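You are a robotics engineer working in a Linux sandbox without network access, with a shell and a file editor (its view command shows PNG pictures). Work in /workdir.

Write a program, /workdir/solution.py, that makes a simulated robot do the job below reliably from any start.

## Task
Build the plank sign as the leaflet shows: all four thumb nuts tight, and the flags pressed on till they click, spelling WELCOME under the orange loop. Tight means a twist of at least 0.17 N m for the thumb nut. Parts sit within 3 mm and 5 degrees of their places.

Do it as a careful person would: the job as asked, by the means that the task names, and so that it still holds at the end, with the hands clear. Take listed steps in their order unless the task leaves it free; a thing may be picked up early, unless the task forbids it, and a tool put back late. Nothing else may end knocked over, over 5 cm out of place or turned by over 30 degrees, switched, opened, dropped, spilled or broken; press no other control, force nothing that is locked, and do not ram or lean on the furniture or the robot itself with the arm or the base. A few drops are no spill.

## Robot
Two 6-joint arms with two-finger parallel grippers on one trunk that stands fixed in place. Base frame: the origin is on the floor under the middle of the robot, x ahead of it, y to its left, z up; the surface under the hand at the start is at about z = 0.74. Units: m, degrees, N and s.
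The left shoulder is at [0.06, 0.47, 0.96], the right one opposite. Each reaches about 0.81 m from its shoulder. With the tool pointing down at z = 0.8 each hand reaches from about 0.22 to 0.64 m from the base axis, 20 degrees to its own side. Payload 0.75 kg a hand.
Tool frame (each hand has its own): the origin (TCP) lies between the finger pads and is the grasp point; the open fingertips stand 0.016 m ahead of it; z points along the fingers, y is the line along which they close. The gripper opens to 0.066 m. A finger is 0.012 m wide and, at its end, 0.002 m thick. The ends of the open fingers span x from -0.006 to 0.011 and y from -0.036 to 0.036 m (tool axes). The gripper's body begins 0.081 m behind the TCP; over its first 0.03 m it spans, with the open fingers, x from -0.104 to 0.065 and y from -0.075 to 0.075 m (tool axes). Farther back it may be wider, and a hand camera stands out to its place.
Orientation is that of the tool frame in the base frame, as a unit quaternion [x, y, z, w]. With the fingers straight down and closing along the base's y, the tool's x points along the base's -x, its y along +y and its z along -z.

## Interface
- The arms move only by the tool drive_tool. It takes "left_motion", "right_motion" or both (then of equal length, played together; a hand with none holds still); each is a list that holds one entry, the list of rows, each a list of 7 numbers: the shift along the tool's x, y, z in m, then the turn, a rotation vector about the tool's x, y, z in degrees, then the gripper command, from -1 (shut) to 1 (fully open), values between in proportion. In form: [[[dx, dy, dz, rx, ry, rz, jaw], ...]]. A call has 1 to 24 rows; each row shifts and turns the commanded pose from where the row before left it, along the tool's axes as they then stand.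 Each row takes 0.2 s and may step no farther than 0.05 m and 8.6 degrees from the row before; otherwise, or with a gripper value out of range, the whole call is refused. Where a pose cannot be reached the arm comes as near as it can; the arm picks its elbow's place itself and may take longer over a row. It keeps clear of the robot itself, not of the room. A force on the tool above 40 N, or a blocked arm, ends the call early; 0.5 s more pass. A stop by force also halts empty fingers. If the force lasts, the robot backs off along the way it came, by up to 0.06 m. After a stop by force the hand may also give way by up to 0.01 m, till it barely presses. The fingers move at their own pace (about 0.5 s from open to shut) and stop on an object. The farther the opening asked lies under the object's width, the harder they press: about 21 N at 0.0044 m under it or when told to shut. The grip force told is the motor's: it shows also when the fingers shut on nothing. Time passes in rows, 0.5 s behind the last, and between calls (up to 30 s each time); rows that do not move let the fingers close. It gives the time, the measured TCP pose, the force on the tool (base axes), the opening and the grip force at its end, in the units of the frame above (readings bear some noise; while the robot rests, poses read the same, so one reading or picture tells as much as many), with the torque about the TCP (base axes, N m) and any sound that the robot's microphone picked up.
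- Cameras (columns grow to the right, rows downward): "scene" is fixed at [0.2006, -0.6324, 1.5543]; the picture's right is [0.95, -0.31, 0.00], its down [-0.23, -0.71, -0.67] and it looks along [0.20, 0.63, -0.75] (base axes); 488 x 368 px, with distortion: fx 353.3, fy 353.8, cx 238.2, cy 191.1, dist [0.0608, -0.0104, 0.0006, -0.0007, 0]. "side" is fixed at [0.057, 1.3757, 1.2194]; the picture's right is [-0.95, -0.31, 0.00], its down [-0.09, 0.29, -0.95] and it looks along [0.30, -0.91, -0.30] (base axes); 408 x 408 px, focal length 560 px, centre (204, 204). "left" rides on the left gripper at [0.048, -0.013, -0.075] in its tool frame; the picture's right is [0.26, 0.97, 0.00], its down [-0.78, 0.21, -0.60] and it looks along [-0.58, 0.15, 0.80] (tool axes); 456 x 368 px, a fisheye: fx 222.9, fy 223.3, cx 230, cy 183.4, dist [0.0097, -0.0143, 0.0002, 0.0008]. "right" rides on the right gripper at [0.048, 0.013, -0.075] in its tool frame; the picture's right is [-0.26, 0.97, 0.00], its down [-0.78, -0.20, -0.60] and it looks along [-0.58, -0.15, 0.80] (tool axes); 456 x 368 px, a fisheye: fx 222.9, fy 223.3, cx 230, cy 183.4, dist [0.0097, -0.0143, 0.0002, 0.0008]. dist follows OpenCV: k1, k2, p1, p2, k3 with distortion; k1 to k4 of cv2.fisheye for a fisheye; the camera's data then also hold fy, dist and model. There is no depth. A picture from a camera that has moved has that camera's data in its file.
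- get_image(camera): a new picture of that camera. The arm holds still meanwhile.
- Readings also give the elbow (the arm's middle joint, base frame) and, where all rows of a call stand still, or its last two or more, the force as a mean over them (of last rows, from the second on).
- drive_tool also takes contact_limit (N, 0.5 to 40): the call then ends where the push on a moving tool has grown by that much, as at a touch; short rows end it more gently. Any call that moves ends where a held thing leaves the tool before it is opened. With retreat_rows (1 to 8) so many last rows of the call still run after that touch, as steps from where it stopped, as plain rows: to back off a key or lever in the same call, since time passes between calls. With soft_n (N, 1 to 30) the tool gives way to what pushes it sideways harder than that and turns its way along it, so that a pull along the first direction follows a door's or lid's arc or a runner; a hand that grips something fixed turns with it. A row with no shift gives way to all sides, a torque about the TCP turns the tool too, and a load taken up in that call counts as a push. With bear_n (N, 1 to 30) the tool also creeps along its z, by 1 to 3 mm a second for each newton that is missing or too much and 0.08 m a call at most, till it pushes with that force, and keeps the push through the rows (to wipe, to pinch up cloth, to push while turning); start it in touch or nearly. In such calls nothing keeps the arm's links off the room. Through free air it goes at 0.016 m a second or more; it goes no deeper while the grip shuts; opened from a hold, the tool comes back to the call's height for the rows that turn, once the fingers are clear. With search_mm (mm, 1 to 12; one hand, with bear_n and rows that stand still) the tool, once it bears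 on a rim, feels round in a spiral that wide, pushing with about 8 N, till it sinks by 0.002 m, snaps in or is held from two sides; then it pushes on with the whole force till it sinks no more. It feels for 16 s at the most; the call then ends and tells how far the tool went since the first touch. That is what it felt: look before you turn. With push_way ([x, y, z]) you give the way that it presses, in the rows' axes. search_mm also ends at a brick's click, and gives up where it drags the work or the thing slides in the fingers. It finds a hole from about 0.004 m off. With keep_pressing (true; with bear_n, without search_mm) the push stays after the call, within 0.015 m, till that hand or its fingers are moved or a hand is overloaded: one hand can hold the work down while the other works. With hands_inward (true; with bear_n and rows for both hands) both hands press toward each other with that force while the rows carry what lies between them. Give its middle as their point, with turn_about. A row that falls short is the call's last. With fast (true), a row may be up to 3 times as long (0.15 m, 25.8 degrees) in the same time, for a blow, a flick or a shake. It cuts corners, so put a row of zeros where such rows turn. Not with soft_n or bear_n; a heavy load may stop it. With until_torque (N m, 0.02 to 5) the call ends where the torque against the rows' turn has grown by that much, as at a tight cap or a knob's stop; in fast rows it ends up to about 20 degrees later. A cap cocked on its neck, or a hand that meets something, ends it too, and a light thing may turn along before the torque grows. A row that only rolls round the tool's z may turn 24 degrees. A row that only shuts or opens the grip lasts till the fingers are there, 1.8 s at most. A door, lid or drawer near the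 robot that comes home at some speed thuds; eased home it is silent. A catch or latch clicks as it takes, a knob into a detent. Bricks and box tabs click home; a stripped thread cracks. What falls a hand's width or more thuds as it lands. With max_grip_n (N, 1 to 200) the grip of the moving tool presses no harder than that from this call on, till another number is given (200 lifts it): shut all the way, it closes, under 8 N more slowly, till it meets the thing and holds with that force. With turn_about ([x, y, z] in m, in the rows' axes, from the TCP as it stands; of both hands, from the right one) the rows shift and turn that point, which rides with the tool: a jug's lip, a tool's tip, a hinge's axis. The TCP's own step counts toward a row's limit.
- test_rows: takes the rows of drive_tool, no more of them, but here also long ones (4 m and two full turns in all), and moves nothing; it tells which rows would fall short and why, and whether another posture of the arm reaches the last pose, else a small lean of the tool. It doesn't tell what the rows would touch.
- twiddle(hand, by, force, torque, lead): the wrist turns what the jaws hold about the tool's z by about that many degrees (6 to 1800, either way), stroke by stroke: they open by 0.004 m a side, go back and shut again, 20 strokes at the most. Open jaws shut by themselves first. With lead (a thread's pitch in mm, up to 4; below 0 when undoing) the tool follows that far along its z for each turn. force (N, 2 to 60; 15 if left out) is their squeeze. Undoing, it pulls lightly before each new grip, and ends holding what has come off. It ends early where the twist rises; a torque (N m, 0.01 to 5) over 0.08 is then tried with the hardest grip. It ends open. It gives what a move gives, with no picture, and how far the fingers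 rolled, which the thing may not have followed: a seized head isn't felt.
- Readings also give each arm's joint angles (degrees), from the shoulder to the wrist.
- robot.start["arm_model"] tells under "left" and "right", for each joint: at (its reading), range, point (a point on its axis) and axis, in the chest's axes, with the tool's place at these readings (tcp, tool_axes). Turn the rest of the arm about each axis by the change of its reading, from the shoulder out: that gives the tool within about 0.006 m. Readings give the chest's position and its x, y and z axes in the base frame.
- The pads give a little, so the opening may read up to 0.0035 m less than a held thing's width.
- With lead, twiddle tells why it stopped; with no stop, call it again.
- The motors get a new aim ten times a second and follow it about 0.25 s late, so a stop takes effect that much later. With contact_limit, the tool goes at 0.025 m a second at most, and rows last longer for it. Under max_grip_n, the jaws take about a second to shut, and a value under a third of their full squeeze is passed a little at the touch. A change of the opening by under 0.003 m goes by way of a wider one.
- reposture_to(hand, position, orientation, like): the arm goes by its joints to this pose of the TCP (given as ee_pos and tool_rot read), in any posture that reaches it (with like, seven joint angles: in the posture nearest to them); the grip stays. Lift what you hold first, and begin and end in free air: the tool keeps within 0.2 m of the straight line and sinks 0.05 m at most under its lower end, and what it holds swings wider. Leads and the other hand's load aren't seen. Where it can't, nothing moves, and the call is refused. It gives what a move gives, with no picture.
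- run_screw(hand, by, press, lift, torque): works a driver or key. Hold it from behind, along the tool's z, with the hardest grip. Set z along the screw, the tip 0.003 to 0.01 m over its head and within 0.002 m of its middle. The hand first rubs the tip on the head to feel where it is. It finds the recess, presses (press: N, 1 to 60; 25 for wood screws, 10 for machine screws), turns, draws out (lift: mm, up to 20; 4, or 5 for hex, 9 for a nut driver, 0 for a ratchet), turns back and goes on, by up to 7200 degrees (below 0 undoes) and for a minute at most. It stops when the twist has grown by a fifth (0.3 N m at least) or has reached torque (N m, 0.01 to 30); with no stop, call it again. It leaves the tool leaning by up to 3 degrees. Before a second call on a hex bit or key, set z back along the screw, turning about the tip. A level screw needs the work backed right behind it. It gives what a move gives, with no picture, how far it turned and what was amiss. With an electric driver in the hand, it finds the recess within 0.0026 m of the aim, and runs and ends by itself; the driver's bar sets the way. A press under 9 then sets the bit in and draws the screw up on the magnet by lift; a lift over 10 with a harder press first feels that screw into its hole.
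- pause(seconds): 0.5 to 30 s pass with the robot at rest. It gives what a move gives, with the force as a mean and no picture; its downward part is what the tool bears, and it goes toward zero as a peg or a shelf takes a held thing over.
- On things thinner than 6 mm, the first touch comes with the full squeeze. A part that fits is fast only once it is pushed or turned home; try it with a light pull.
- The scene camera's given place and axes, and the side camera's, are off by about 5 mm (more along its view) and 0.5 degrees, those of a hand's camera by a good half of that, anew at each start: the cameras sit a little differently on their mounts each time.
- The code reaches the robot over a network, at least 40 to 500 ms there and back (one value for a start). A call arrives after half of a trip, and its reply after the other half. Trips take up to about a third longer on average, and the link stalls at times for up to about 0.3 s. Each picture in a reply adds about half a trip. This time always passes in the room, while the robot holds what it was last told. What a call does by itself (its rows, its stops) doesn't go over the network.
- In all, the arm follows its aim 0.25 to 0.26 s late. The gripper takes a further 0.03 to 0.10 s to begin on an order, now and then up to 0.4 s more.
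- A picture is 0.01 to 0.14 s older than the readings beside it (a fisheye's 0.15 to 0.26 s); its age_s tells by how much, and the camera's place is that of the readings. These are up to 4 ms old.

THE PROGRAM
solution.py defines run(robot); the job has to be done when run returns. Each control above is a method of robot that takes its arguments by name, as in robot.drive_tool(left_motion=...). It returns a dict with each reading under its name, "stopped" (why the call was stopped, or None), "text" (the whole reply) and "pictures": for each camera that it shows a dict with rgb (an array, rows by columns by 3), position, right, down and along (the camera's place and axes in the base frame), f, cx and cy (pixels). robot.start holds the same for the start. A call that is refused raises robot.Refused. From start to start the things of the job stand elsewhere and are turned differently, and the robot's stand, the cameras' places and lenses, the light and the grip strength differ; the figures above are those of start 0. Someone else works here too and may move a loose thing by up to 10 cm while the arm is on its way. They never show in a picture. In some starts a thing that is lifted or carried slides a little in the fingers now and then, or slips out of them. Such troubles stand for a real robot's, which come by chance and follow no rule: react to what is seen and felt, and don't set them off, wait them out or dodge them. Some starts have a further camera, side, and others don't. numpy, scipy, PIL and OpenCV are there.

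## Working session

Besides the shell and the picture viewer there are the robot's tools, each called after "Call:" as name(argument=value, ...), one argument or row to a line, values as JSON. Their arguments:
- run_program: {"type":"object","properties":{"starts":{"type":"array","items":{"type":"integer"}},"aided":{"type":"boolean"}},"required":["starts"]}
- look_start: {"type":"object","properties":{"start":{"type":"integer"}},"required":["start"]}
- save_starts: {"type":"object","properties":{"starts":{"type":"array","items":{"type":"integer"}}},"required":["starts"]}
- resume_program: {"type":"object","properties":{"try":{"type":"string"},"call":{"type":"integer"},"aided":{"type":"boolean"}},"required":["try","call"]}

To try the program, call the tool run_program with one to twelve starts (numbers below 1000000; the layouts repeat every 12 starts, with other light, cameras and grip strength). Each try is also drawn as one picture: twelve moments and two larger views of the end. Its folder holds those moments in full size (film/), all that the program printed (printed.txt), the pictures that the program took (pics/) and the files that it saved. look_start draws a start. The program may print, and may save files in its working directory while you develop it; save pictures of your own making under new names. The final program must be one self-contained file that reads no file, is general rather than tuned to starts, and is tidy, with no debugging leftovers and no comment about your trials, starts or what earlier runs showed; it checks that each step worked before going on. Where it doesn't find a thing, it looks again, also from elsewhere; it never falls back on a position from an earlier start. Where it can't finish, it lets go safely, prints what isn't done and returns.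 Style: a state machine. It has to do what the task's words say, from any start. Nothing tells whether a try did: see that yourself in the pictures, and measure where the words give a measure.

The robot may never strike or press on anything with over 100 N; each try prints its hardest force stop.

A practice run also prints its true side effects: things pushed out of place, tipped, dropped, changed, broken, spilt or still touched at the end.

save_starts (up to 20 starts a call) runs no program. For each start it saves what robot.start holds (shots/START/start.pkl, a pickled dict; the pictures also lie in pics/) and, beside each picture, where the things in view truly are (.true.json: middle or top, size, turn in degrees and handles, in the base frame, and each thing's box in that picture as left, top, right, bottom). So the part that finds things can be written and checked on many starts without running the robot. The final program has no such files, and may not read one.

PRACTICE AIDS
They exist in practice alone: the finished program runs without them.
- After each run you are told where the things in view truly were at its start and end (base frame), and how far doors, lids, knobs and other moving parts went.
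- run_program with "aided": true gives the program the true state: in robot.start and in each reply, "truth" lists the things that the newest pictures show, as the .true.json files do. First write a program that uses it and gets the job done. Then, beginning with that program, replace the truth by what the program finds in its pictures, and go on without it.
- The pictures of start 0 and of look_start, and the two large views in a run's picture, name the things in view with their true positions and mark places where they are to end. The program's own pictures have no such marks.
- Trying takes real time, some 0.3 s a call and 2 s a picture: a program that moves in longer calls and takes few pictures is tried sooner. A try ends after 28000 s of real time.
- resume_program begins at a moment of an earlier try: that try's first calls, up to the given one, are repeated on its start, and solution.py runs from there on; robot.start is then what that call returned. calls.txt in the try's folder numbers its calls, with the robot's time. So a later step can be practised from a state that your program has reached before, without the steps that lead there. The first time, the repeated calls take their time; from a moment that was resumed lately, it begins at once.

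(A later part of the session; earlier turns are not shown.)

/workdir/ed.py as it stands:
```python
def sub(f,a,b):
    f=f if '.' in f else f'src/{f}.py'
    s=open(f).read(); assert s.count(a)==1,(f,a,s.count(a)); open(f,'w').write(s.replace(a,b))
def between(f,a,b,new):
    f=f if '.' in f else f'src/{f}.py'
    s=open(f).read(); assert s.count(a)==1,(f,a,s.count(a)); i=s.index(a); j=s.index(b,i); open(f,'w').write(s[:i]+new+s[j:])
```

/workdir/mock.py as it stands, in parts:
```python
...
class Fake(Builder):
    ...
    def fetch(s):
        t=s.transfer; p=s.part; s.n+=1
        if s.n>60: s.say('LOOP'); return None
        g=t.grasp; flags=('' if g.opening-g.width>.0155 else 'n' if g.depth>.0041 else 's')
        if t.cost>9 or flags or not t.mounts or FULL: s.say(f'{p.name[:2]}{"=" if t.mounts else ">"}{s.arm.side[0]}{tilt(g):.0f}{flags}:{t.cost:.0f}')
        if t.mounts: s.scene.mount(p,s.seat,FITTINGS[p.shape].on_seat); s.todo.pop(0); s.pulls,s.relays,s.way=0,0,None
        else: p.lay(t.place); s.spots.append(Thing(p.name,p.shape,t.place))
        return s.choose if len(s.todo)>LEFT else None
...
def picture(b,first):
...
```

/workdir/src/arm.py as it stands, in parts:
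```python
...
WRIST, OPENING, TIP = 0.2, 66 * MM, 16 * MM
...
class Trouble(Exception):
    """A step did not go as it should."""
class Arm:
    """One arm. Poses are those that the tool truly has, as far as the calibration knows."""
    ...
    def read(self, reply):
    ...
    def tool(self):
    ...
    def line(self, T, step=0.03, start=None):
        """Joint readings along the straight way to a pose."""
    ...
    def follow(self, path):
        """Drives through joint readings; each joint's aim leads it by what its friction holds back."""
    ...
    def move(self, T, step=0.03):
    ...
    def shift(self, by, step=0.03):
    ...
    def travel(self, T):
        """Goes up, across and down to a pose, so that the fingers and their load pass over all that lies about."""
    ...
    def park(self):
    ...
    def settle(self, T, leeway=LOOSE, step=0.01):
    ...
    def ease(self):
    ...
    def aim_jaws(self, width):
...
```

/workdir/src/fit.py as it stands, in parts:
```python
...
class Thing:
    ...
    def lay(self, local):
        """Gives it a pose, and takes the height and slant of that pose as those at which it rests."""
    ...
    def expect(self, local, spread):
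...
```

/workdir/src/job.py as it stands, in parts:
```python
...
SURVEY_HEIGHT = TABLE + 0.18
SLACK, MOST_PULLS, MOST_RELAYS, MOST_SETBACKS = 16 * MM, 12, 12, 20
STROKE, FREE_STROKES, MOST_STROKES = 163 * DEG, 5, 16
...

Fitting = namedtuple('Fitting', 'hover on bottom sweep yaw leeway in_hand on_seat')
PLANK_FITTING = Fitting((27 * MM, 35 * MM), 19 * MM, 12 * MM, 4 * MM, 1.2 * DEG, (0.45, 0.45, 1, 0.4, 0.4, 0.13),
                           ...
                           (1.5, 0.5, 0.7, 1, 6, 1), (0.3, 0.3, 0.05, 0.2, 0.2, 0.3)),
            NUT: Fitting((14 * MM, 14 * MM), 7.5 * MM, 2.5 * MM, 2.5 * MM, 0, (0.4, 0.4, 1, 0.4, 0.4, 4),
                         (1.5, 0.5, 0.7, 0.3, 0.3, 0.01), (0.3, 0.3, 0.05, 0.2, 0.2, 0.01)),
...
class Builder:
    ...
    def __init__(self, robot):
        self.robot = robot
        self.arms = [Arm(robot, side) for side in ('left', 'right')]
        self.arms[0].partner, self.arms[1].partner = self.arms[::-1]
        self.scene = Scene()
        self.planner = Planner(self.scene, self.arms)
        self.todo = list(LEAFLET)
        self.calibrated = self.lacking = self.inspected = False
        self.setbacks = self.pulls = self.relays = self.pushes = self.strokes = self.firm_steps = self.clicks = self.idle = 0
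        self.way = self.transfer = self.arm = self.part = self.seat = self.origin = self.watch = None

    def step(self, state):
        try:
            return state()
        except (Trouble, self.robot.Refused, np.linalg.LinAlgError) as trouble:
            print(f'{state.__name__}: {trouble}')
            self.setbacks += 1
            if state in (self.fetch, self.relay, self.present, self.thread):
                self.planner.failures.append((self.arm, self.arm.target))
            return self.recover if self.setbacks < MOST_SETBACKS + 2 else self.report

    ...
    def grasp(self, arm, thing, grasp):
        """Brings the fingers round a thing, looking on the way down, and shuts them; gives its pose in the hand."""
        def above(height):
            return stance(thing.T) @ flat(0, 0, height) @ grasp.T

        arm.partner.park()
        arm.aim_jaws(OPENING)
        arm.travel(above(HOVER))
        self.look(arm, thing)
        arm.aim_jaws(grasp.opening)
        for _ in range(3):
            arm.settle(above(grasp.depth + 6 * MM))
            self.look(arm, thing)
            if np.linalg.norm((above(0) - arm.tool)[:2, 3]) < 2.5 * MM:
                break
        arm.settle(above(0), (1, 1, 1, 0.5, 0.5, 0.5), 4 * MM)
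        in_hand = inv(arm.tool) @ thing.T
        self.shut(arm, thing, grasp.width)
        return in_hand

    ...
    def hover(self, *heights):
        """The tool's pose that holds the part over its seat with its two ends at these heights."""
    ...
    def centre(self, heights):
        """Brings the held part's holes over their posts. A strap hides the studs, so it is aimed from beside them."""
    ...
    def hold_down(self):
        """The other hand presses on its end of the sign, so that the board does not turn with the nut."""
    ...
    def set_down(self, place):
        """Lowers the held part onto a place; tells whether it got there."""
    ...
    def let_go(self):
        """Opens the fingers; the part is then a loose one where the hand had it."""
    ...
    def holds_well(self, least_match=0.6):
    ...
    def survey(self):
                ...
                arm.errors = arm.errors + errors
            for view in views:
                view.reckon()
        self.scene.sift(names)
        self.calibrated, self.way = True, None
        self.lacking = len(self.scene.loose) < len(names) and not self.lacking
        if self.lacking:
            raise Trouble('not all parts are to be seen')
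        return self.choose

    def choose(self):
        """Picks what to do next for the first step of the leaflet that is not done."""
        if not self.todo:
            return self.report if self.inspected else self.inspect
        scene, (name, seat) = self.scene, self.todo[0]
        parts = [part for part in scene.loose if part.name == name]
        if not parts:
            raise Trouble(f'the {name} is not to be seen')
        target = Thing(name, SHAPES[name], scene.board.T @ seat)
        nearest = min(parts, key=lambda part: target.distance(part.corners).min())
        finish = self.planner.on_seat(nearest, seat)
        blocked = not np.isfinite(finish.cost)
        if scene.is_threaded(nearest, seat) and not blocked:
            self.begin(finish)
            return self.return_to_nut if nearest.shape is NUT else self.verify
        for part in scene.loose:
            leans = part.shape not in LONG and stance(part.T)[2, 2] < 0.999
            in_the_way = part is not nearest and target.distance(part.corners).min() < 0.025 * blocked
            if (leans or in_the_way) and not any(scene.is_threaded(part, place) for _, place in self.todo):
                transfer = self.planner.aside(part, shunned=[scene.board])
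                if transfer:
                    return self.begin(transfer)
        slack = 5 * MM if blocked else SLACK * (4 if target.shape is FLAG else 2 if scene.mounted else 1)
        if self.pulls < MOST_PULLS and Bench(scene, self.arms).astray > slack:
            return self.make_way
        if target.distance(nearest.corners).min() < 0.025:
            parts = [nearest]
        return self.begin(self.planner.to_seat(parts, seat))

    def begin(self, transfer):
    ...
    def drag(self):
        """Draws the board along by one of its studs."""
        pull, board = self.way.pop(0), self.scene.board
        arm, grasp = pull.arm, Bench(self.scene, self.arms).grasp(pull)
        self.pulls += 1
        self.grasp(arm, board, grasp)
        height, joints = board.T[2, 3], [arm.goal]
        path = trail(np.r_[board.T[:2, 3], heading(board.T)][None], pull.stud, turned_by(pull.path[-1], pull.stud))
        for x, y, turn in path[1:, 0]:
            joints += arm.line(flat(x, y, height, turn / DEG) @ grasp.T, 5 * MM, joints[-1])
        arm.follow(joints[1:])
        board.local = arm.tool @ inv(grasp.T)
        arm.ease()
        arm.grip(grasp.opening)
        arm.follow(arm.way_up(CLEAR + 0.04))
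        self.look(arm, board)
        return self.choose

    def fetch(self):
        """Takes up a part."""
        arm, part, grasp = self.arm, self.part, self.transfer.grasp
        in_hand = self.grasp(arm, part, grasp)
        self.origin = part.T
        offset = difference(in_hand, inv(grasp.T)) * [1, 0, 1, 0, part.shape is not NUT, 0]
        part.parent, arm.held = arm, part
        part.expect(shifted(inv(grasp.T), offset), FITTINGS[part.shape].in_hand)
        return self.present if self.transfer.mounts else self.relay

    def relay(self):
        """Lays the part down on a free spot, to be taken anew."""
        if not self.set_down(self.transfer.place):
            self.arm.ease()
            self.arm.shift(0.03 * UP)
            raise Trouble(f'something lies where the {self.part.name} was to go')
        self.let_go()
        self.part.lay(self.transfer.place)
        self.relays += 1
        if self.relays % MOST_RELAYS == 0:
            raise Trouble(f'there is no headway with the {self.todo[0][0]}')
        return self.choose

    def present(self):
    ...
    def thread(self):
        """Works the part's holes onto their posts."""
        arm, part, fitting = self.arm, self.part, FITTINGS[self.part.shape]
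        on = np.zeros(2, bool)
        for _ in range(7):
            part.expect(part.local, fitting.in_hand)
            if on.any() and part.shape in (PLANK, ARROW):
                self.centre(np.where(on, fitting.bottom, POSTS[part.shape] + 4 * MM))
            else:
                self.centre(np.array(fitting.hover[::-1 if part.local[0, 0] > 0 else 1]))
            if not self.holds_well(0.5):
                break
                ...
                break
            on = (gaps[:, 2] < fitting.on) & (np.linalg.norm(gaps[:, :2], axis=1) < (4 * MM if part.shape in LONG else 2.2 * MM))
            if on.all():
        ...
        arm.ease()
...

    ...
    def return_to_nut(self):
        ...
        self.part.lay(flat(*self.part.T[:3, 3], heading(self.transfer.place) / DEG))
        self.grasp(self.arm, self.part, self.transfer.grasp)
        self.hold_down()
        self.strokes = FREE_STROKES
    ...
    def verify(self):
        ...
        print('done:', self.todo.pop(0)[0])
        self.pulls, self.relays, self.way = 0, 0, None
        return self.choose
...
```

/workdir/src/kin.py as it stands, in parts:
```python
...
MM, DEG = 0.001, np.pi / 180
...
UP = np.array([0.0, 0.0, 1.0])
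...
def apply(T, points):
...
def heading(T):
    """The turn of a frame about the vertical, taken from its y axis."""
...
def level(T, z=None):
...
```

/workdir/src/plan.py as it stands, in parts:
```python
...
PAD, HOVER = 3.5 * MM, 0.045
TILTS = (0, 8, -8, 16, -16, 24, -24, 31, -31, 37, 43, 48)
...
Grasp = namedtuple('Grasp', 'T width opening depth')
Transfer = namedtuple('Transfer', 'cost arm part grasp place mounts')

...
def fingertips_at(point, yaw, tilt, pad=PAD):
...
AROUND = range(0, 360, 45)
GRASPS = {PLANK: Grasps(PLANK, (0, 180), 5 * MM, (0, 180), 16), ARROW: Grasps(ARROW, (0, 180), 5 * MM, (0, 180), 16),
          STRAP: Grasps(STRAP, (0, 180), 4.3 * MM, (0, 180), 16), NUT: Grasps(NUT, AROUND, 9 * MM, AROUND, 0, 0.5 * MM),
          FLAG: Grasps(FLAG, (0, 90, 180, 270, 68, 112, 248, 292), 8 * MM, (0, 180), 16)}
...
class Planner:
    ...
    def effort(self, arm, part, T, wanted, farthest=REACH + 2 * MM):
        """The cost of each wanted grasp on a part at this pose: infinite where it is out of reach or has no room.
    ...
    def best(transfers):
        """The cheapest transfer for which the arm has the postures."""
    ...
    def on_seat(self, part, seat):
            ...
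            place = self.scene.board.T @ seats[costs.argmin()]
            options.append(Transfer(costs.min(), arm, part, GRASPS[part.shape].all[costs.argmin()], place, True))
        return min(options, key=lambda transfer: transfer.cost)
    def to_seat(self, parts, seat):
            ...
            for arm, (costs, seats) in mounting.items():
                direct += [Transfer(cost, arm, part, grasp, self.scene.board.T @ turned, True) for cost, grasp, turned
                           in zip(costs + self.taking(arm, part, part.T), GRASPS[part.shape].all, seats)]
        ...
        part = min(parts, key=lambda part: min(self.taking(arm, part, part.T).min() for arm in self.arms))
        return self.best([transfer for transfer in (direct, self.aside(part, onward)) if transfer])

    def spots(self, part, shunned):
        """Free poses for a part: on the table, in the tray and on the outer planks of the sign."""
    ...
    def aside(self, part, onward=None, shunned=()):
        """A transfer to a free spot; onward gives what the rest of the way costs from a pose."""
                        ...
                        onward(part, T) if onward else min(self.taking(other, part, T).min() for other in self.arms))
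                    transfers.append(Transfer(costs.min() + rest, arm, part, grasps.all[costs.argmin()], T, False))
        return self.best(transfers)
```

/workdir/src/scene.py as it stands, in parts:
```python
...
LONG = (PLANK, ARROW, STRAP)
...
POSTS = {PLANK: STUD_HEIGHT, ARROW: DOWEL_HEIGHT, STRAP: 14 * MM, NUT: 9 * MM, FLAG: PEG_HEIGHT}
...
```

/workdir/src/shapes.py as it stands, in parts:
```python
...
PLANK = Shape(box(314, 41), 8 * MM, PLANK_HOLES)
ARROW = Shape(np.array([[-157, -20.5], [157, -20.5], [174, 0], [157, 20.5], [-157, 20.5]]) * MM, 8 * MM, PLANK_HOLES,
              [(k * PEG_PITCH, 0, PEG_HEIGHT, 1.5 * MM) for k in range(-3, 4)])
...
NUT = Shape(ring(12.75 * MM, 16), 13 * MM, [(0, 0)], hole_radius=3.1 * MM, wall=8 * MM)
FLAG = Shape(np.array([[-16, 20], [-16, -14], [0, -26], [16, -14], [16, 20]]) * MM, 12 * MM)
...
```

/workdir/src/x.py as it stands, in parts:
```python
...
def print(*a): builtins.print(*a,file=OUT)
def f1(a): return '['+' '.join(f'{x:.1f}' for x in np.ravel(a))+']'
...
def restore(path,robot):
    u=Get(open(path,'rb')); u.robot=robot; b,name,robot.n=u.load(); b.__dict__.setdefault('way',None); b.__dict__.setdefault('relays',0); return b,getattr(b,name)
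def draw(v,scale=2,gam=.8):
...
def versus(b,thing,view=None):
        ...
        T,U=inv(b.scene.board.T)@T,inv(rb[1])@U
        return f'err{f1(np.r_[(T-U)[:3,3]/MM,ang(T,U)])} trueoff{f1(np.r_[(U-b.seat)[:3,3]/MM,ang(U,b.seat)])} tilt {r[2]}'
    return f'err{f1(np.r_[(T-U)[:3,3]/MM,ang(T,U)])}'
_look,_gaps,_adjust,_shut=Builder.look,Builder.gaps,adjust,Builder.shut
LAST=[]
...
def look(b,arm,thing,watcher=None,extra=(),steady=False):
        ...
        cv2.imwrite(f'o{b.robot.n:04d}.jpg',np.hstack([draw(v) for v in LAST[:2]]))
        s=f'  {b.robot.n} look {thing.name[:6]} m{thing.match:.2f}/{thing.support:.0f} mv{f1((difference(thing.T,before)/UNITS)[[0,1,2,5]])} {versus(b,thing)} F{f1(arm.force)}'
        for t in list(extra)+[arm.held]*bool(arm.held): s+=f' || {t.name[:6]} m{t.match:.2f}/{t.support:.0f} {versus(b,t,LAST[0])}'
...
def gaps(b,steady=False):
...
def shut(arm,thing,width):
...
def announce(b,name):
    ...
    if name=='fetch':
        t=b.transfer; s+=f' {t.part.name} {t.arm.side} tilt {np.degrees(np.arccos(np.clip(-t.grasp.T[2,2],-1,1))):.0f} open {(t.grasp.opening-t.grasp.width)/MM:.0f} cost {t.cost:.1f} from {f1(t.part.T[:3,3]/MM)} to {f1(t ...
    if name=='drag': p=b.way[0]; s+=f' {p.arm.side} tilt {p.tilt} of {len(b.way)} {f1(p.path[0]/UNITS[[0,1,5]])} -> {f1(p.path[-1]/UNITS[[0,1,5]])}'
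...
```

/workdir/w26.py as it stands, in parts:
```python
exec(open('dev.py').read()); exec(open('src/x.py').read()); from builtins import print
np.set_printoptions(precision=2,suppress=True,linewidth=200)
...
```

View /tmp/m.png

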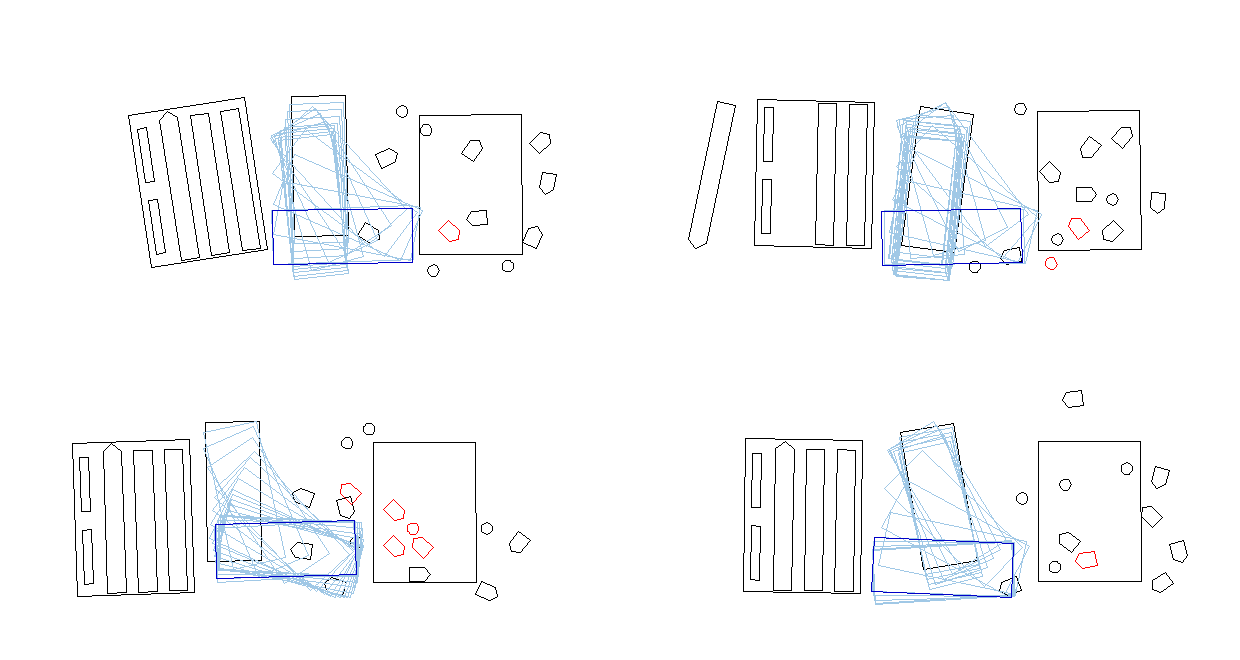

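```bash
cd /workdir; cat > e1.py <<'E'
from ed import *
sub('plan',"'cost arm part grasp place mounts')","'cost arm part grasp place purpose')\nMOUNT, RELAY, TURN_OVER = range(3)")
sub('plan',"GRASPS[part.shape].all[costs.argmin()], place, True))","GRASPS[part.shape].all[costs.argmin()], place, MOUNT))")
sub('plan',"self.scene.board.T @ turned, True) for","self.scene.board.T @ turned, MOUNT) for")
sub('plan',"grasps.all[costs.argmin()], T, False))","grasps.all[costs.argmin()], T, RELAY))")
sub('plan',"    def spots(self, part, shunned):",'''    def turning(self, nut):
        """The transfer that swings a nut over where it lies, or one that lays it where there is room for that."""
        def swings(arm, T):
            return self.effort(arm, nut, level(T), GRASPS[NUT].taking).reshape(len(AROUND), -1).max(1)

        transfers = [self.aside(nut, lambda _, T: min(swings(arm, T).min() for arm in self.arms))]
        for arm in self.arms:
            for cost, yaw in zip(swings(arm, nut.T), AROUND):
                T = fingertips_at(UP * (4.3 * MM - NUT.height), yaw, min(TILTS))
                grasp = Grasp(T, 2 * NUT.radius, 0.044, 12 * MM)
                transfers.append(Transfer(cost, arm, nut, grasp, level(nut.T), TURN_OVER))
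        return self.best(filter(None, transfers))

    def spots(self, part, shunned):''')
sub('plan',"return self.best([transfer for transfer in (direct, self.aside(part, onward)) if transfer])","return self.best(filter(None, (direct, self.aside(part, onward))))")
sub('job','''        """Brings the fingers round a thing, looking on the way down, and shuts them; gives its pose in the hand."""
''','''        """Brings the fingers round a thing, looking on the way down, and shuts them.

        Gives the thing's pose in the hand, or None for a nut that lies the other way up than was thought.
        """
''')
sub('job',"""        arm.partner.park()
        arm.aim_jaws(OPENING)
        arm.travel(above(HOVER))
""","""        upturned = thing.upturned
        arm.partner.park()
        arm.aim_jaws(OPENING)
        arm.travel(above(HOVER))
""")
sub('job',"""                break
        arm.settle(above(0), (1, 1""","""                break
        if thing.upturned != upturned:
            return None
        arm.settle(above(0), (1, 1""")
sub('job',"""        self.origin = part.T
        offset""","""        if in_hand is None:
            return self.choose
        self.origin = part.T
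        offset""")
sub('job',"return self.present if self.transfer.mounts else self.relay","return {MOUNT: self.present, RELAY: self.relay, TURN_OVER: self.turn_over}[self.transfer.purpose]")
sub('job',"""        self.relays += 1
        if self.relays % MOST_RELAYS == 0:
            raise Trouble(f'there is no headway with the {self.todo[0][0]}')
        return self.choose
""",'''        return self.choose

    def turn_over(self):
        """Swings a nut that lies upside down onto its rim and, with a new grip, on onto its collar."""
        arm, nut, (_, _, _, grasp, place, _) = self.arm, self.part, self.transfer
        foot, yaw = self.origin[:3, 3] - UP * NUT.height, heading(self.origin @ grasp.T) / DEG

        def swing(first, last, height):
            path = [arm.goal]
            for T in fingertips_at(foot + UP * 0.03, yaw, np.linspace(first, last, 5)):
                path += arm.line(T, 8 * MM, path[-1])
            arm.follow(path[1:])
            arm.settle(fingertips_at(foot + UP * (height + 5 * MM), yaw, last), (1, 1, 1, 1, 1, 1), 5 * MM)
            arm.shift(-5 * MM * UP, 2 * MM)

        swing(min(TILTS), max(TILTS) + 5, 10.5 * MM)
        self.let_go()
        swing(max(TILTS) + 5, min(TILTS), 9.5 * MM)
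        self.shut(arm, nut, grasp.width)
        swing(min(TILTS), max(TILTS), 8.5 * MM)
        arm.grip(grasp.opening)
        nut.upturned = False
        nut.lay(level(self.origin))
        return self.choose
''')
sub('job',"arm, nut, (_, _, _, grasp, place, _) = self.arm, self.part, self.transfer","arm, nut, grasp = self.arm, self.part, self.transfer.grasp")
sub('job',"MOST_PULLS, MOST_RELAYS, MOST_SETBACKS = 16 * MM, 12, 12, 20","MOST_PULLS, MOST_CHOICES, MOST_SETBACKS = 16 * MM, 12, 24, 20")
sub('job',"self.pulls = self.relays = self.pushes","self.pulls = self.choices = self.pushes")
sub('job',"self.pulls, self.relays, self.way = 0, 0, None","self.pulls, self.choices, self.way = 0, 0, None")
sub('job',"""            raise Trouble(f'the {name} is not to be seen')
""","""            raise Trouble(f'the {name} is not to be seen')
        self.choices += 1
        if self.choices % MOST_CHOICES == 0:
            raise Trouble(f'there is no headway with the {name}')
        for part in parts:
            if part.upturned:
                return self.begin(self.planner.turning(part))
""")
sub('job',"""        self.grasp(self.arm, self.part, self.transfer.grasp)
        self.hold_down()""","""        if self.grasp(self.arm, self.part, self.transfer.grasp) is None:
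            return self.choose
        self.hold_down()""")
sub('job',"if state in (self.fetch, self.relay, self.present, self.thread):","if state in (self.fetch, self.relay, self.turn_over, self.present, self.thread):")
# on the stud
sub('job',"Fitting = namedtuple('Fitting', 'hover on bottom","Fitting = namedtuple('Fitting', 'hover on bottom")
sub('job',"NUT: Fitting((14 * MM, 14 * MM), 7.5 * MM,","NUT: Fitting((14 * MM, 14 * MM), 9 * MM,")
between('job',"        on = np.zeros(2, bool)\n","            if not self.holds_well(0.5):","""        heights = above = np.array(fitting.hover[::-1 if part.local[0, 0] > 0 else 1])
        for _ in range(7):
            part.expect(part.local, fitting.in_hand)
            self.centre(heights)
""")
between('job',"            on = (gaps[:, 2] < fitting.on)","        arm.ease()\n        arm.move(self.hover(POSTS","""            low, aside = gaps[:, 2] < fitting.on, np.linalg.norm(gaps[:, :2], axis=1)
            caught = low & (aside < 4 * MM)
            if caught.all() and (part.shape in LONG or aside.max() < (2 * MM if part.shape is NUT else 2.5 * MM)):
                return {NUT: self.start_nut, FLAG: self.press}.get(part.shape, self.release)
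            if caught.any() and part.shape in (PLANK, ARROW):
                heights = np.where(caught, fitting.bottom, POSTS[part.shape] + 4 * MM)
            else:
                heights = gaps[:, 2] - 1.5 * MM if caught.all() else above
""")
sub('src/x.py',"""{"mount" if t.mounts else "relay"}'""","""{["mount","relay","relay turn"][t.purpose]}'""")
sub('src/x.py',"b.__dict__.setdefault('relays',0); return","b.__dict__.setdefault('choices',0); return")
sub('src/x.py',"s=f'  {b.robot.n} look {thing.name[:6]} m","s=f'  {b.robot.n} look {thing.name[:6]}{\"UP\"*thing.upturned} m")
sub('src/x.py',"        return f'err{f1(np.r_[(T-U)[:3,3]/MM,ang(T,U)])} trueoff","        return f'err{f1(np.r_[(T-U)[:3,3]/MM,ang(T,U)])} trueoff")
sub('src/x.py',"    return f'err{f1(np.r_[(T-U)[:3,3]/MM,ang(T,U)])}'\n","    return f'err{f1(np.r_[(T-U)[:3,3]/MM,ang(T,U)])}'+f' tilt {r[2]}'*(r[2]>3)\n")
s=open('mock.py').read().replace('not t.mounts','t.purpose').replace('t.mounts','t.purpose==MOUNT').replace('s.relays','s.choices'); open('mock.py','w').write(s)
E
python3 e1.py; cat > v/exp_turn.py <<'E'
_grip=Arm.grip
def grip(a,w):
    _grip(a,w)
    if TRACE[0]:
        v=a.picture(); t=[(t['centre'],t['tilt']) for t in b.robot.truth if 'nut' in t['name'] and np.hypot(t['centre'][0]-a.tool[0,3],t['centre'][1]-a.tool[1,3])<.06]
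        cv2.imwrite(f'g{b.robot.n:04d}.jpg',draw(v)); print('      grip',w,'w',a.width,'tips',f1(apply(a.tool,(PAD,0,TIP))/MM),t,f1(a.force))
Arm.grip=grip; TRACE=[1]
state=b.choose; turns=0
while state and turns<5 and b.setbacks<6:
    name=state.__name__
    if name=='present':   # upright: flip it again for another trial
        b.set_down(b.origin); b.let_go(); b.part.lay(level(b.origin)); part=b.part
        tr=b.planner.turning(part); state=b.begin(tr); continue
    announce(b,name); state=b.step(state); turns+=name=='turn_over'
E
echo '{"setbacks":7,"wall":4500,"resume":"/workdir/runs/035_start54/c0792_choose.pkl","exp":{"54":"/workdir/v/exp_turn.py"}}' > v/conf.json; ./build.sh x; sed -n '790,795p' runs/035_start54/calls.txt | cut -c1-150
```

```text
790 1540.1 s get_image
791 1544.1 s drive_tool
792 1544.3 s get_image
793 1578.0 s drive_tool
794 1578.1 s get_image
795 1580.3 s drive_tool
```

```bash
cd /workdir; export OMP_NUM_THREADS=1 OPENBLAS_NUM_THREADS=1; nohup nice python3 mock.py 32 33 34 35 36 37 38 39 40 41 42 43 44 45 46 47 48 49 50 51 52 53 54 55 > /tmp/m1 2>&1 &
```

```text
(no output)
```

Call:
resume_program(
  try="035_start54",
  call=792,
  aided=true,
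)

```text
start 54: the program ran to its end; ended at 1896 s after 171 calls; force stops 0; side effects: none; picture: runs/036_start54/film.png
truly, at the start (base frame, m): sign backing board middle [0.498, 0.109, 0.758], turned -91.0 degrees; purple plank middle [0.449, 0.406, 0.76], turned -5.0 degrees; black plank middle [0.463, 0.473, 0.764], turned -5.0 degrees; green plank middle [0.443, 0.338, 0.76], turned -5.0 degrees; end strap middle [0.384, 0.542, 0.758], turned -95.0 degrees; end strap middle [0.544, 0.529, 0.758], turned -95.0 degrees; thumb nut middle [0.386, -0.062, 0.746], turned 180.0 degrees; thumb nut middle [0.267, -0.364, 0.746], turned -16.0 degrees; thumb nut middle [0.348, 0.097, 0.746], turned 151.0 degrees; thumb nut middle [0.308, -0.053, 0.746], turned -70.0 degrees; orange letter flag middle [0.456, -0.26, 0.75], turned -63.0 degrees; cream letter flag middle [0.353, -0.153, 0.75], turned -86.0 degrees; purple letter flag middle [0.5, -0.189, 0.75], turned 145.0 degrees; green letter flag middle [0.387, -0.247, 0.75], turned 26.0 degrees; yellow letter flag middle [0.638, -0.089, 0.746], turned -44.0 degrees; pink letter flag middle [0.425, -0.398, 0.746], turned -29.0 degrees
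truly, at the end (base frame, m): sign backing board middle [0.386, 0.097, 0.758], turned -89.0 degrees; purple plank middle [0.408, 0.096, 0.758], turned 91.0 degrees; black plank middle [0.365, 0.087, 0.762], turned -89.0 degrees; green plank middle [0.324, 0.097, 0.758], turned 91.0 degrees; end strap middle [0.367, -0.047, 0.764], turned -89.0 degrees; end strap middle [0.364, 0.24, 0.764], turned -89.0 degrees; thumb nut middle [0.405, 0.24, 0.773], turned -131.0 degrees; thumb nut middle [0.267, -0.364, 0.746], turned -16.0 degrees; thumb nut middle [0.414, -0.155, 0.75], turned 113.0 degrees; thumb nut middle [0.321, 0.239, 0.773], turned 17.0 degrees; orange letter flag middle [0.459, -0.258, 0.75], turned -64.0 degrees; cream letter flag middle [0.352, -0.149, 0.75], turned -86.0 degrees; purple letter flag middle [0.502, -0.186, 0.75], turned 146.0 degrees; green letter flag middle [0.389, -0.245, 0.75], turned 26.0 degrees; yellow letter flag middle [0.638, -0.089, 0.746], turned -44.0 degrees; pink letter flag middle [0.425, -0.398, 0.746], turned -29.0 degrees
setbacks 1 todo 9
```

```bash
cd /workdir; cut -c1-190 runs/036_start54/out.txt; cat /tmp/m1 | cut -c1-400
```

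```text
792 t=0 CHOOSE
792 t=0 FETCH nut right tilt 0 open 16 cost 0.2 from [400.6 -154.7 756.9] to [319.0 -47.6 780.4] mount
  794 look nutUP m1.00/23 mv[1.0 0.9 -0.5 0.0] err[-5.3 1.2 -0.1 0.0] tilt 180 F[-0.7 -2.1 3.9]
  796 look nutUP m1.00/20 mv[0.6 0.4 -0.1 0.0] err[-4.7 1.6 -0.2 0.0] tilt 180 F[1.2 1.0 3.5]
796 t=1551 CHOOSE
796 t=1551 FETCH nut right tilt 31 open 18 cost 0.2 from [402.3 -153.4 756.3] to [402.3 -153.4 756.3] relay turn
  798 look nutUP m1.00/24 mv[-1.0 -0.7 -0.2 -0.0] err[-5.7 0.9 -0.4 0.0] tilt 180 F[1.1 2.1 3.7]
  800 look nutUP m1.00/24 mv[-0.2 0.3 0.1 0.0] err[-5.9 1.1 -0.3 0.0] tilt 180 F[1.5 2.1 3.9]
      grip 0 w 0.0238 tips [399.2 -153.4 748.1] [([0.406, -0.156, 0.751], 180)] [5.3 6.5 0.0]
      shut 23.8 of 25.5 F[5.3 6.5 0.0]
806 t=1575 TURN_OVER
      grip 0.0368 w 0.0367 tips [403.5 -151.9 754.0] [([0.407, -0.158, 0.756], 90)] [-3.4 -3.1 4.3]
      grip 0 w 0.0224 tips [403.9 -150.7 753.6] [([0.411, -0.153, 0.756], 90)] [-4.5 -5.7 3.6]
      shut 22.4 of 25.5 F[-4.5 -5.7 3.6]
      grip 0.044 w 0.0444 tips [403.3 -153.2 751.4] [([0.411, -0.157, 0.75], 0)] [-6.6 -3.6 4.4]
823 t=1607 CHOOSE
823 t=1607 FETCH nut right tilt 0 open 16 cost 0.2 from [401.1 -153.9 756.2] to [319.0 -47.6 780.4] mount
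  826 look nut m1.00/22 mv[5.1 -1.5 -1.5 0.0] err[-4.8 1.7 -1.9 0.0] F[1.5 1.6 3.9]
  828 look nut m1.00/20 mv[-0.1 0.3 1.0 -0.0] err[-4.8 2.0 -0.9 0.0] F[-8.1 -5.9 3.6]
      grip 0 w 0.0224 tips [406.4 -155.6 748.4] [([0.412, -0.157, 0.751], 0)] [2.7 2.0 0.7]
      shut 22.4 of 25.5 F[2.7 2.0 0.7]
      grip 0.0354 w 0.0354 tips [404.0 -157.2 747.0] [([0.409, -0.158, 0.75], 0)] [0.2 -0.1 3.7]
837 t=1630 FETCH nut right tilt 31 open 18 cost 0.1 from [406.2 -155.0 755.6] to [406.2 -155.0 755.6] relay turn
  839 look nut m1.00/24 mv[-2.6 -1.8 -0.8 -0.0] err[-5.4 1.2 -1.6 0.0] F[0.2 2.0 2.9]
  841 look nut m1.00/24 mv[0.0 0.5 0.4 0.0] err[-5.4 1.7 -1.3 0.0] F[-0.5 0.8 4.0]
      grip 0 w 0.0224 tips [404.3 -154.9 746.2] [([0.41, -0.157, 0.751], 1)] [3.7 5.0 3.2]
      shut 22.4 of 25.5 F[3.7 5.0 3.2]
845 t=1654 TURN_OVER
      grip 0.0354 w 0.0354 tips [405.9 -154.0 752.5] [([0.414, -0.159, 0.756], 90)] [-5.0 -2.5 3.4]
      grip 0 w 0.0222 tips [404.9 -153.8 751.7] [([0.414, -0.159, 0.756], 90)] [-6.2 -9.3 5.7]
      shut 22.2 of 25.5 F[-6.2 -9.3 5.7]
      grip 0.044 w 0.0442 tips [403.8 -153.0 749.7] [([0.412, -0.158, 0.75], 180)] [-9.2 -4.4 6.7]
864 t=1689 CHOOSE
864 t=1689 FETCH nut right tilt 0 open 16 cost 0.2 from [403.6 -156.3 755.2] to [319.0 -47.6 780.4] mount
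  867 look nutUP m1.00/22 mv[4.1 0.6 0.4 0.0] err[-4.3 1.3 -0.9 0.0] tilt 180 F[1.7 0.5 2.9]
  869 look nutUP m1.00/20 mv[0.4 0.1 1.0 0.0] err[-3.9 1.4 0.1 0.0] tilt 180 F[-7.5 -7.1 3.7]
869 t=1698 CHOOSE
869 t=1698 FETCH nut right tilt 31 open 18 cost 0.1 from [408.1 -155.6 756.6] to [408.1 -155.6 756.6] relay turn
  871 look nutUP m1.00/24 mv[-1.1 -0.4 -1.0 0.0] err[-5.0 0.9 -0.9 0.0] tilt 180 F[0.8 2.3 3.9]
  873 look nutUP m1.00/24 mv[-0.1 0.2 0.6 0.0] err[-5.1 1.2 -0.4 0.0] tilt 180 F[1.5 1.6 4.1]
      grip 0 w 0.0224 tips [408.5 -153.5 746.3] [([0.414, -0.155, 0.751], 179)] [-5.3 -8.4 4.3]
      shut 22.4 of 25.5 F[-5.3 -8.4 4.3]
876 t=1720 TURN_OVER
      grip 0.0354 w 0.0354 tips [408.3 -153.9 752.6] [([0.418, -0.159, 0.756], 90)] [-10.0 -4.3 5.6]
      grip 0 w 0.0224 tips [407.9 -155.2 750.8] [([0.417, -0.16, 0.756], 90)] [-0.2 1.3 3.1]
      shut 22.4 of 25.5 F[-0.2 1.3 3.1]
      grip 0.044 w 0.0444 tips [408.6 -154.0 750.8] [([0.42, -0.159, 0.75], 0)] [-8.0 -4.0 3.5]
892 t=1752 CHOOSE
892 t=1752 FETCH nut right tilt 0 open 16 cost 0.2 from [406.9 -155.8 756.1] to [319.0 -47.6 780.4] mount
  895 look nut m1.00/22 mv[8.1 -1.6 -0.7 -0.0] err[-5.0 1.6 -1.1 0.0] F[0.5 2.3 3.4]
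  897 look nut m1.00/20 mv[0.2 0.5 0.2 0.0] err[-4.7 2.1 -0.9 0.0] F[-6.7 -4.9 2.9]
      grip 0 w 0.0224 tips [414.7 -158.1 746.8] [([0.421, -0.158, 0.751], 0)] [2.9 2.8 0.1]
      shut 22.4 of 25.5 F[2.9 2.8 0.1]
      grip 0.0354 w 0.0354 tips [411.9 -160.8 744.6] [([0.419, -0.16, 0.75], 0)] [-7.2 -6.4 2.9]
905 t=1773 FETCH nut right tilt 31 open 18 cost 0.1 from [415.3 -156.9 755.6] to [415.3 -156.9 755.6] relay turn
  907 look nut m1.00/24 mv[-1.4 -2.5 1.0 -0.0] err[-5.1 0.6 0.1 0.0] F[2.7 0.8 3.6]
  909 look nut m1.00/24 mv[0.2 -0.1 -0.6 -0.0] err[-4.9 0.5 -0.5 0.0] F[2.0 1.4 3.2]
      grip 0 w 0.0224 tips [413.2 -159.2 746.1] [([0.419, -0.16, 0.751], 0)] [-3.4 -2.7 4.8]
      shut 22.4 of 25.5 F[-3.4 -2.7 4.8]
915 t=1797 TURN_OVER
      grip 0.0354 w 0.0354 tips [414.1 -156.4 754.6] [([0.417, -0.157, 0.756], 90)] [-2.1 -4.4 3.7]
      grip 0 w 0.0222 tips [413.3 -158.2 751.9] [([0.416, -0.157, 0.756], 90)] [-9.7 -5.4 4.1]
      shut 22.2 of 25.5 F[-9.7 -5.4 4.1]
      grip 0.044 w 0.0442 tips [412.9 -159.0 751.6] [([0.416, -0.158, 0.75], 180)] [-4.8 -9.6 5.1]
932 t=1830 CHOOSE
932 t=1830 FETCH nut right tilt 0 open 16 cost 0.2 from [414.1 -159.5 756.0] to [319.0 -47.6 780.4] mount
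  935 look nutUP m1.00/24 mv[-2.7 3.3 0.1 0.0] err[-4.6 1.8 -0.4 0.0] tilt 180 F[1.9 1.9 3.3]
  937 look nutUP m1.00/20 mv[0.4 0.1 0.7 0.0] err[-4.2 1.8 0.4 0.0] tilt 180 F[-0.4 -0.4 4.2]
937 t=1840 CHOOSE
937 t=1840 FETCH nut right tilt 31 open 18 cost 0.1 from [411.8 -156.2 756.9] to [411.8 -156.2 756.9] relay turn
  939 look nutUP m1.00/24 mv[-0.5 -0.7 0.6 0.0] err[-4.7 1.1 0.9 0.0] tilt 180 F[2.9 1.3 2.9]
  941 look nutUP m1.00/24 mv[0.3 -0.3 -0.1 0.0] err[-4.4 0.8 0.8 0.0] tilt 180 F[2.0 1.1 3.3]
      grip 0 w 0.0224 tips [410.7 -156.8 748.0] [([0.416, -0.158, 0.751], 180)] [-4.3 -3.4 3.8]
      shut 22.4 of 25.5 F[-4.3 -3.4 3.8]
944 t=1860 TURN_OVER
      grip 0.0352 w 0.0352 tips [410.8 -156.8 754.9] [([0.414, -0.155, 0.756], 90)] [-4.3 -8.5 4.1]
      grip 0 w 0.0222 tips [412.6 -155.7 754.5] [([0.415, -0.155, 0.756], 90)] [-3.8 -2.5 4.1]
      shut 22.2 of 25.5 F[-3.8 -2.5 4.1]
      grip 0.044 w 0.0442 tips [411.9 -155.8 754.1] [([0.414, -0.155, 0.75], 0)] [-3.3 -5.2 5.0]
32 26s 24 plan6:11s O>r0:4 pulll0(r68>406,64,-180) pulll0(r66>403,62,-177) pullr12(r55>424,75,-178) pullr12(r33>445,-18,-143) pulll12(r18>353,11,-106) pulll0(r18>316,12,-90) st>l8:6 nu>r8:5 nu>r8:5 W>r8:6 L>r31:8 C>r8:5 E>r0n:9
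33 46s 30 plan2:9s E>r16:5 nu>r0:4 pulll0(r19>422,120,-67) pullr12(r13>371,92,-89) bl>l0:5 st>l0:6 nu>r0:4 nu>r0:5 nu>r8:5 nu>r37:9 W>r8:5 E>r0:5 L>l37:9 C>r0:6 O>r0:5 M>r0:5
34 42s 26 plan2:10s M>r0:4 O>r8:5 nu>r0:4 nu>l0:4 pullr0(r27>386,14,-112) pulll0(r26>335,28,-92) st>l0:6 nu>r0:5 W>r24:7 E>r0:5 L>r37:9 E>r24:7
35 28s 22 plan2:11s L>r8:4 C>r0:4 pullr24(r35>488,-38,25) pulll34(r-17>336,5,86) gr>l24:8 plan1:1s pulll0(r-18>333,-26,86) st>l0:6 nu>r16:6 nu>r24:6
36 31s 26 plan2:9s W>l16:5 nu>r8:4 pulll0(r19>376,177,-63) pulll12(r16>327,137,-88) bl>l0:5 nu>r8:5 nu>r8:5 E>r8:5 L>r8:5 C>r8:6 O>r0:5 E>l48:11
37 35s 25 plan2:8s M>r0:4 nu>r8:5 pulll0(r11>403,-30,-67) pullr0(r14>323,6,-91) st>l8:6 nu>r8:5 nu>r8:5 nu>r37:9 W>r8:6 C>r8:11 O>r24:6
38 42s 23 plan6:11s O>r0:4 nu>r0:4 pullr0(r57>382,27,-11) pulll0(r58>391,27,-8) pulll0(r57>388,29,-9) pulll0(r34>404,44,-15) pulll0(r15>460,35,-24) plan5:5s pulll0(r16>435,32,-17) pulll0(r31>429,32,-17) pullr24(r19>365,-10,-46) pulll12(r15>406,-15,-59) pullr12(r14>319,-9,-88) st>l0:6 nu>r0:5 nu>r0:5 nu>r24:6 W>r0:5
39 41s 27 plan3:9s M>r8:5 nu>r0:4 nu>l24:6 pulll0(r18>416,95,-70) pullr0(r20>405,95,-74) pullr0(r20>365,89,-89) st>l0:6 nu>r0:5 nu>r0:5 W>r0:5 E>r0:5 L>r16:6 C>r0:6 O>r0:5
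40 34s 25 plan3:12s C>r0:4 nu>r8:4 pulll0(r18>462,47,-72) pullr0(r18>392,42,-103) pulll12(r17>368,54,-91) st>l0:6 nu>r0:5 nu>r0:4 nu>r24:6 W>r8:5 E>r0:5 L>r8:5 O=r8n:3
41 18s 23 plan3:3s pulll12(r17>409,72,79) pullr0(r14>401,59,75) pulll12(r25>368,47,92) st>l0:6 nu>r0:5 nu>r0:5 E>r0:4 L=r8n:4 O>r16:6 M>r31:9 E>r31:11
42 48s 29 plan3:9s nu>r24:6 nu>r0:4 nu>r0:4 pullr12(r25>412,98,-112) pullr0(r24>415,100,-108) pulll0(r24>361,95,-87) bl>l0:5 st>l0:6 nu>r0:5 nu>r0:5 nu>r8:5 W>r0:5 E>r0:5 L>r0:5 C>r0:5 O>r37:9
43 52s 30 plan5:9s C>r16:5 L>r16:5 W>r31:8 E>r0:4 nu>r0:4 pulll0(r24>395,102,-140) pullr12(r39>388,93,-139) pulll0(r39>383,97,-138) pullr0(r20>433,95,-117) pulll0(r20>356,99,-90) bl>l0:5 nu>r0:5 nu>r0:5 nu>r37:8 nu>r37:9 W>r0:5 E>r0:5 L>r0:5 C>r0:5
44 33s 24 plan3:11s O>r0:4 pulll0(r70>404,46,-173) pullr0(r50>458,2,-144) pulll12(r16>321,8,-92) st>l0:6 nu>r0:5 nu>r0:5 W>r8:6 L>r31:8 C>r8:5 E>r0n:9
45 45s 29 plan2:10s E>r16:5 nu>r0:4 pulll0(r21>418,113,-67) pullr0(r23>360,89,-90) bl>l0:5 st>l0:6 nu>r0:4 nu>r0:5 nu>r8:5 nu>r37:9 W>r8:5 E>r0:5 L>l37:9 C>r0:6 M>r0:5
choose: the E is not to be seen
46 31s 23 plan2:8s M>r0:4 O>r8:5 nu>l0:4 pullr12(r17>387,36,-110) pulll0(r13>335,36,-90) st>l0:6 nu>r0:4 W>r24:7 E>r0:5 L>r37:9 FAIL
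47 39s 22 plan5:14s C>r0:4 pulll0(r60>394,-6,20) pulll24(r49>393,-0,24) plan3:13s C>r0:4 pullr0(r27>432,18,31) pullr0(r19>452,-2,44) pulll24(r-3>327,-26,92) st>l0:6 nu>r16:6 nu>r24:6 C>r0:5
48 39s 26 plan2:9s W>l16:6 nu>r8:4 pulll0(r30>387,158,-63) pulll12(r23>321,131,-90) bl>l0:5 nu>r8:5 nu>r8:5 E>r16:6 L>r8:6 C>r8:6 O>r8:6 E>l48:12
49 37s 24 plan2:9s M>r0:4 nu>r8:5 pullr0(r11>381,-33,-112) pulll0(r12>327,2,-89) st>l8:6 nu>r8:5 nu>r8:5 nu>r37:9 W>r8:6 C>r8:10
50 39s 23 plan3:6s pulll0(r62>407,21,-7) pulll0(r39>478,23,-23) pullr24(r-5>358,-8,-70) plan2:9s O>r0:4 nu>r0:4 pulll0(r12>368,-10,-75) pullr0(r14>331,-14,-91) st>l0:6 nu>r0:5 nu>r0:5 nu>r24:6 W>r0:5
51 51s 27 plan2:9s M>r8:5 nu>r0:4 nu>l24:6 pulll0(r21>415,96,-68) pullr0(r18>364,89,-90) st>l0:6 nu>r0:4 nu>r0:5 W>r0:5 E>r0:5 L>r16:6 C>r0:6 O>r0:5
52 32s 25 plan2:9s C>r0:4 nu>r8:5 pulll24(r18>426,64,-63) pullr0(r18>365,52,-91) st>l0:6 nu>r0:5 nu>r0:4 nu>r24:6 W>r8:5 E>r0:5 L>r8:6 O=r8n:3
53 20s 23 plan4:3s pulll12(r28>491,48,45) pulll12(r16>378,71,90) pullr0(r17>370,50,85) pulll0(r29>359,56,89) st>l0:6 nu>r0:5 nu>r0:5 E>r0:4 L=r8n:4 O>r24:7 M>r31:9 E>r31:9
54 54s 29 plan3:14s nu>r0:4 nu>r0:4 nu>r24:6 pulll0(r21>437,113,-76) pulll12(r19>419,95,-69) pullr24(r21>366,91,-89) bl>l0:5 st>l0:6 nu>r0:5 nu>r0:5 nu>r8:5 W>r0:5 E>r0:5 L>r0:5 C>r0:5 O>r37:9
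55 50s 31 plan4:9s L>r16:5 C>r16:5 W>l31:8 E>r0:4 nu>r0:4 pulll0(r22>457,215,-172) pulll0(r14>452,206,-169) pulll0(r16>479,131,-135) pulll12(r19>358,91,-89) bl>l0:5 st>l0:6 nu>r0:5 nu>r0:5 nu>r37:9 nu>r37:9 W>r16:5 E>r0:5 L>r0:5 C>r0:5
```

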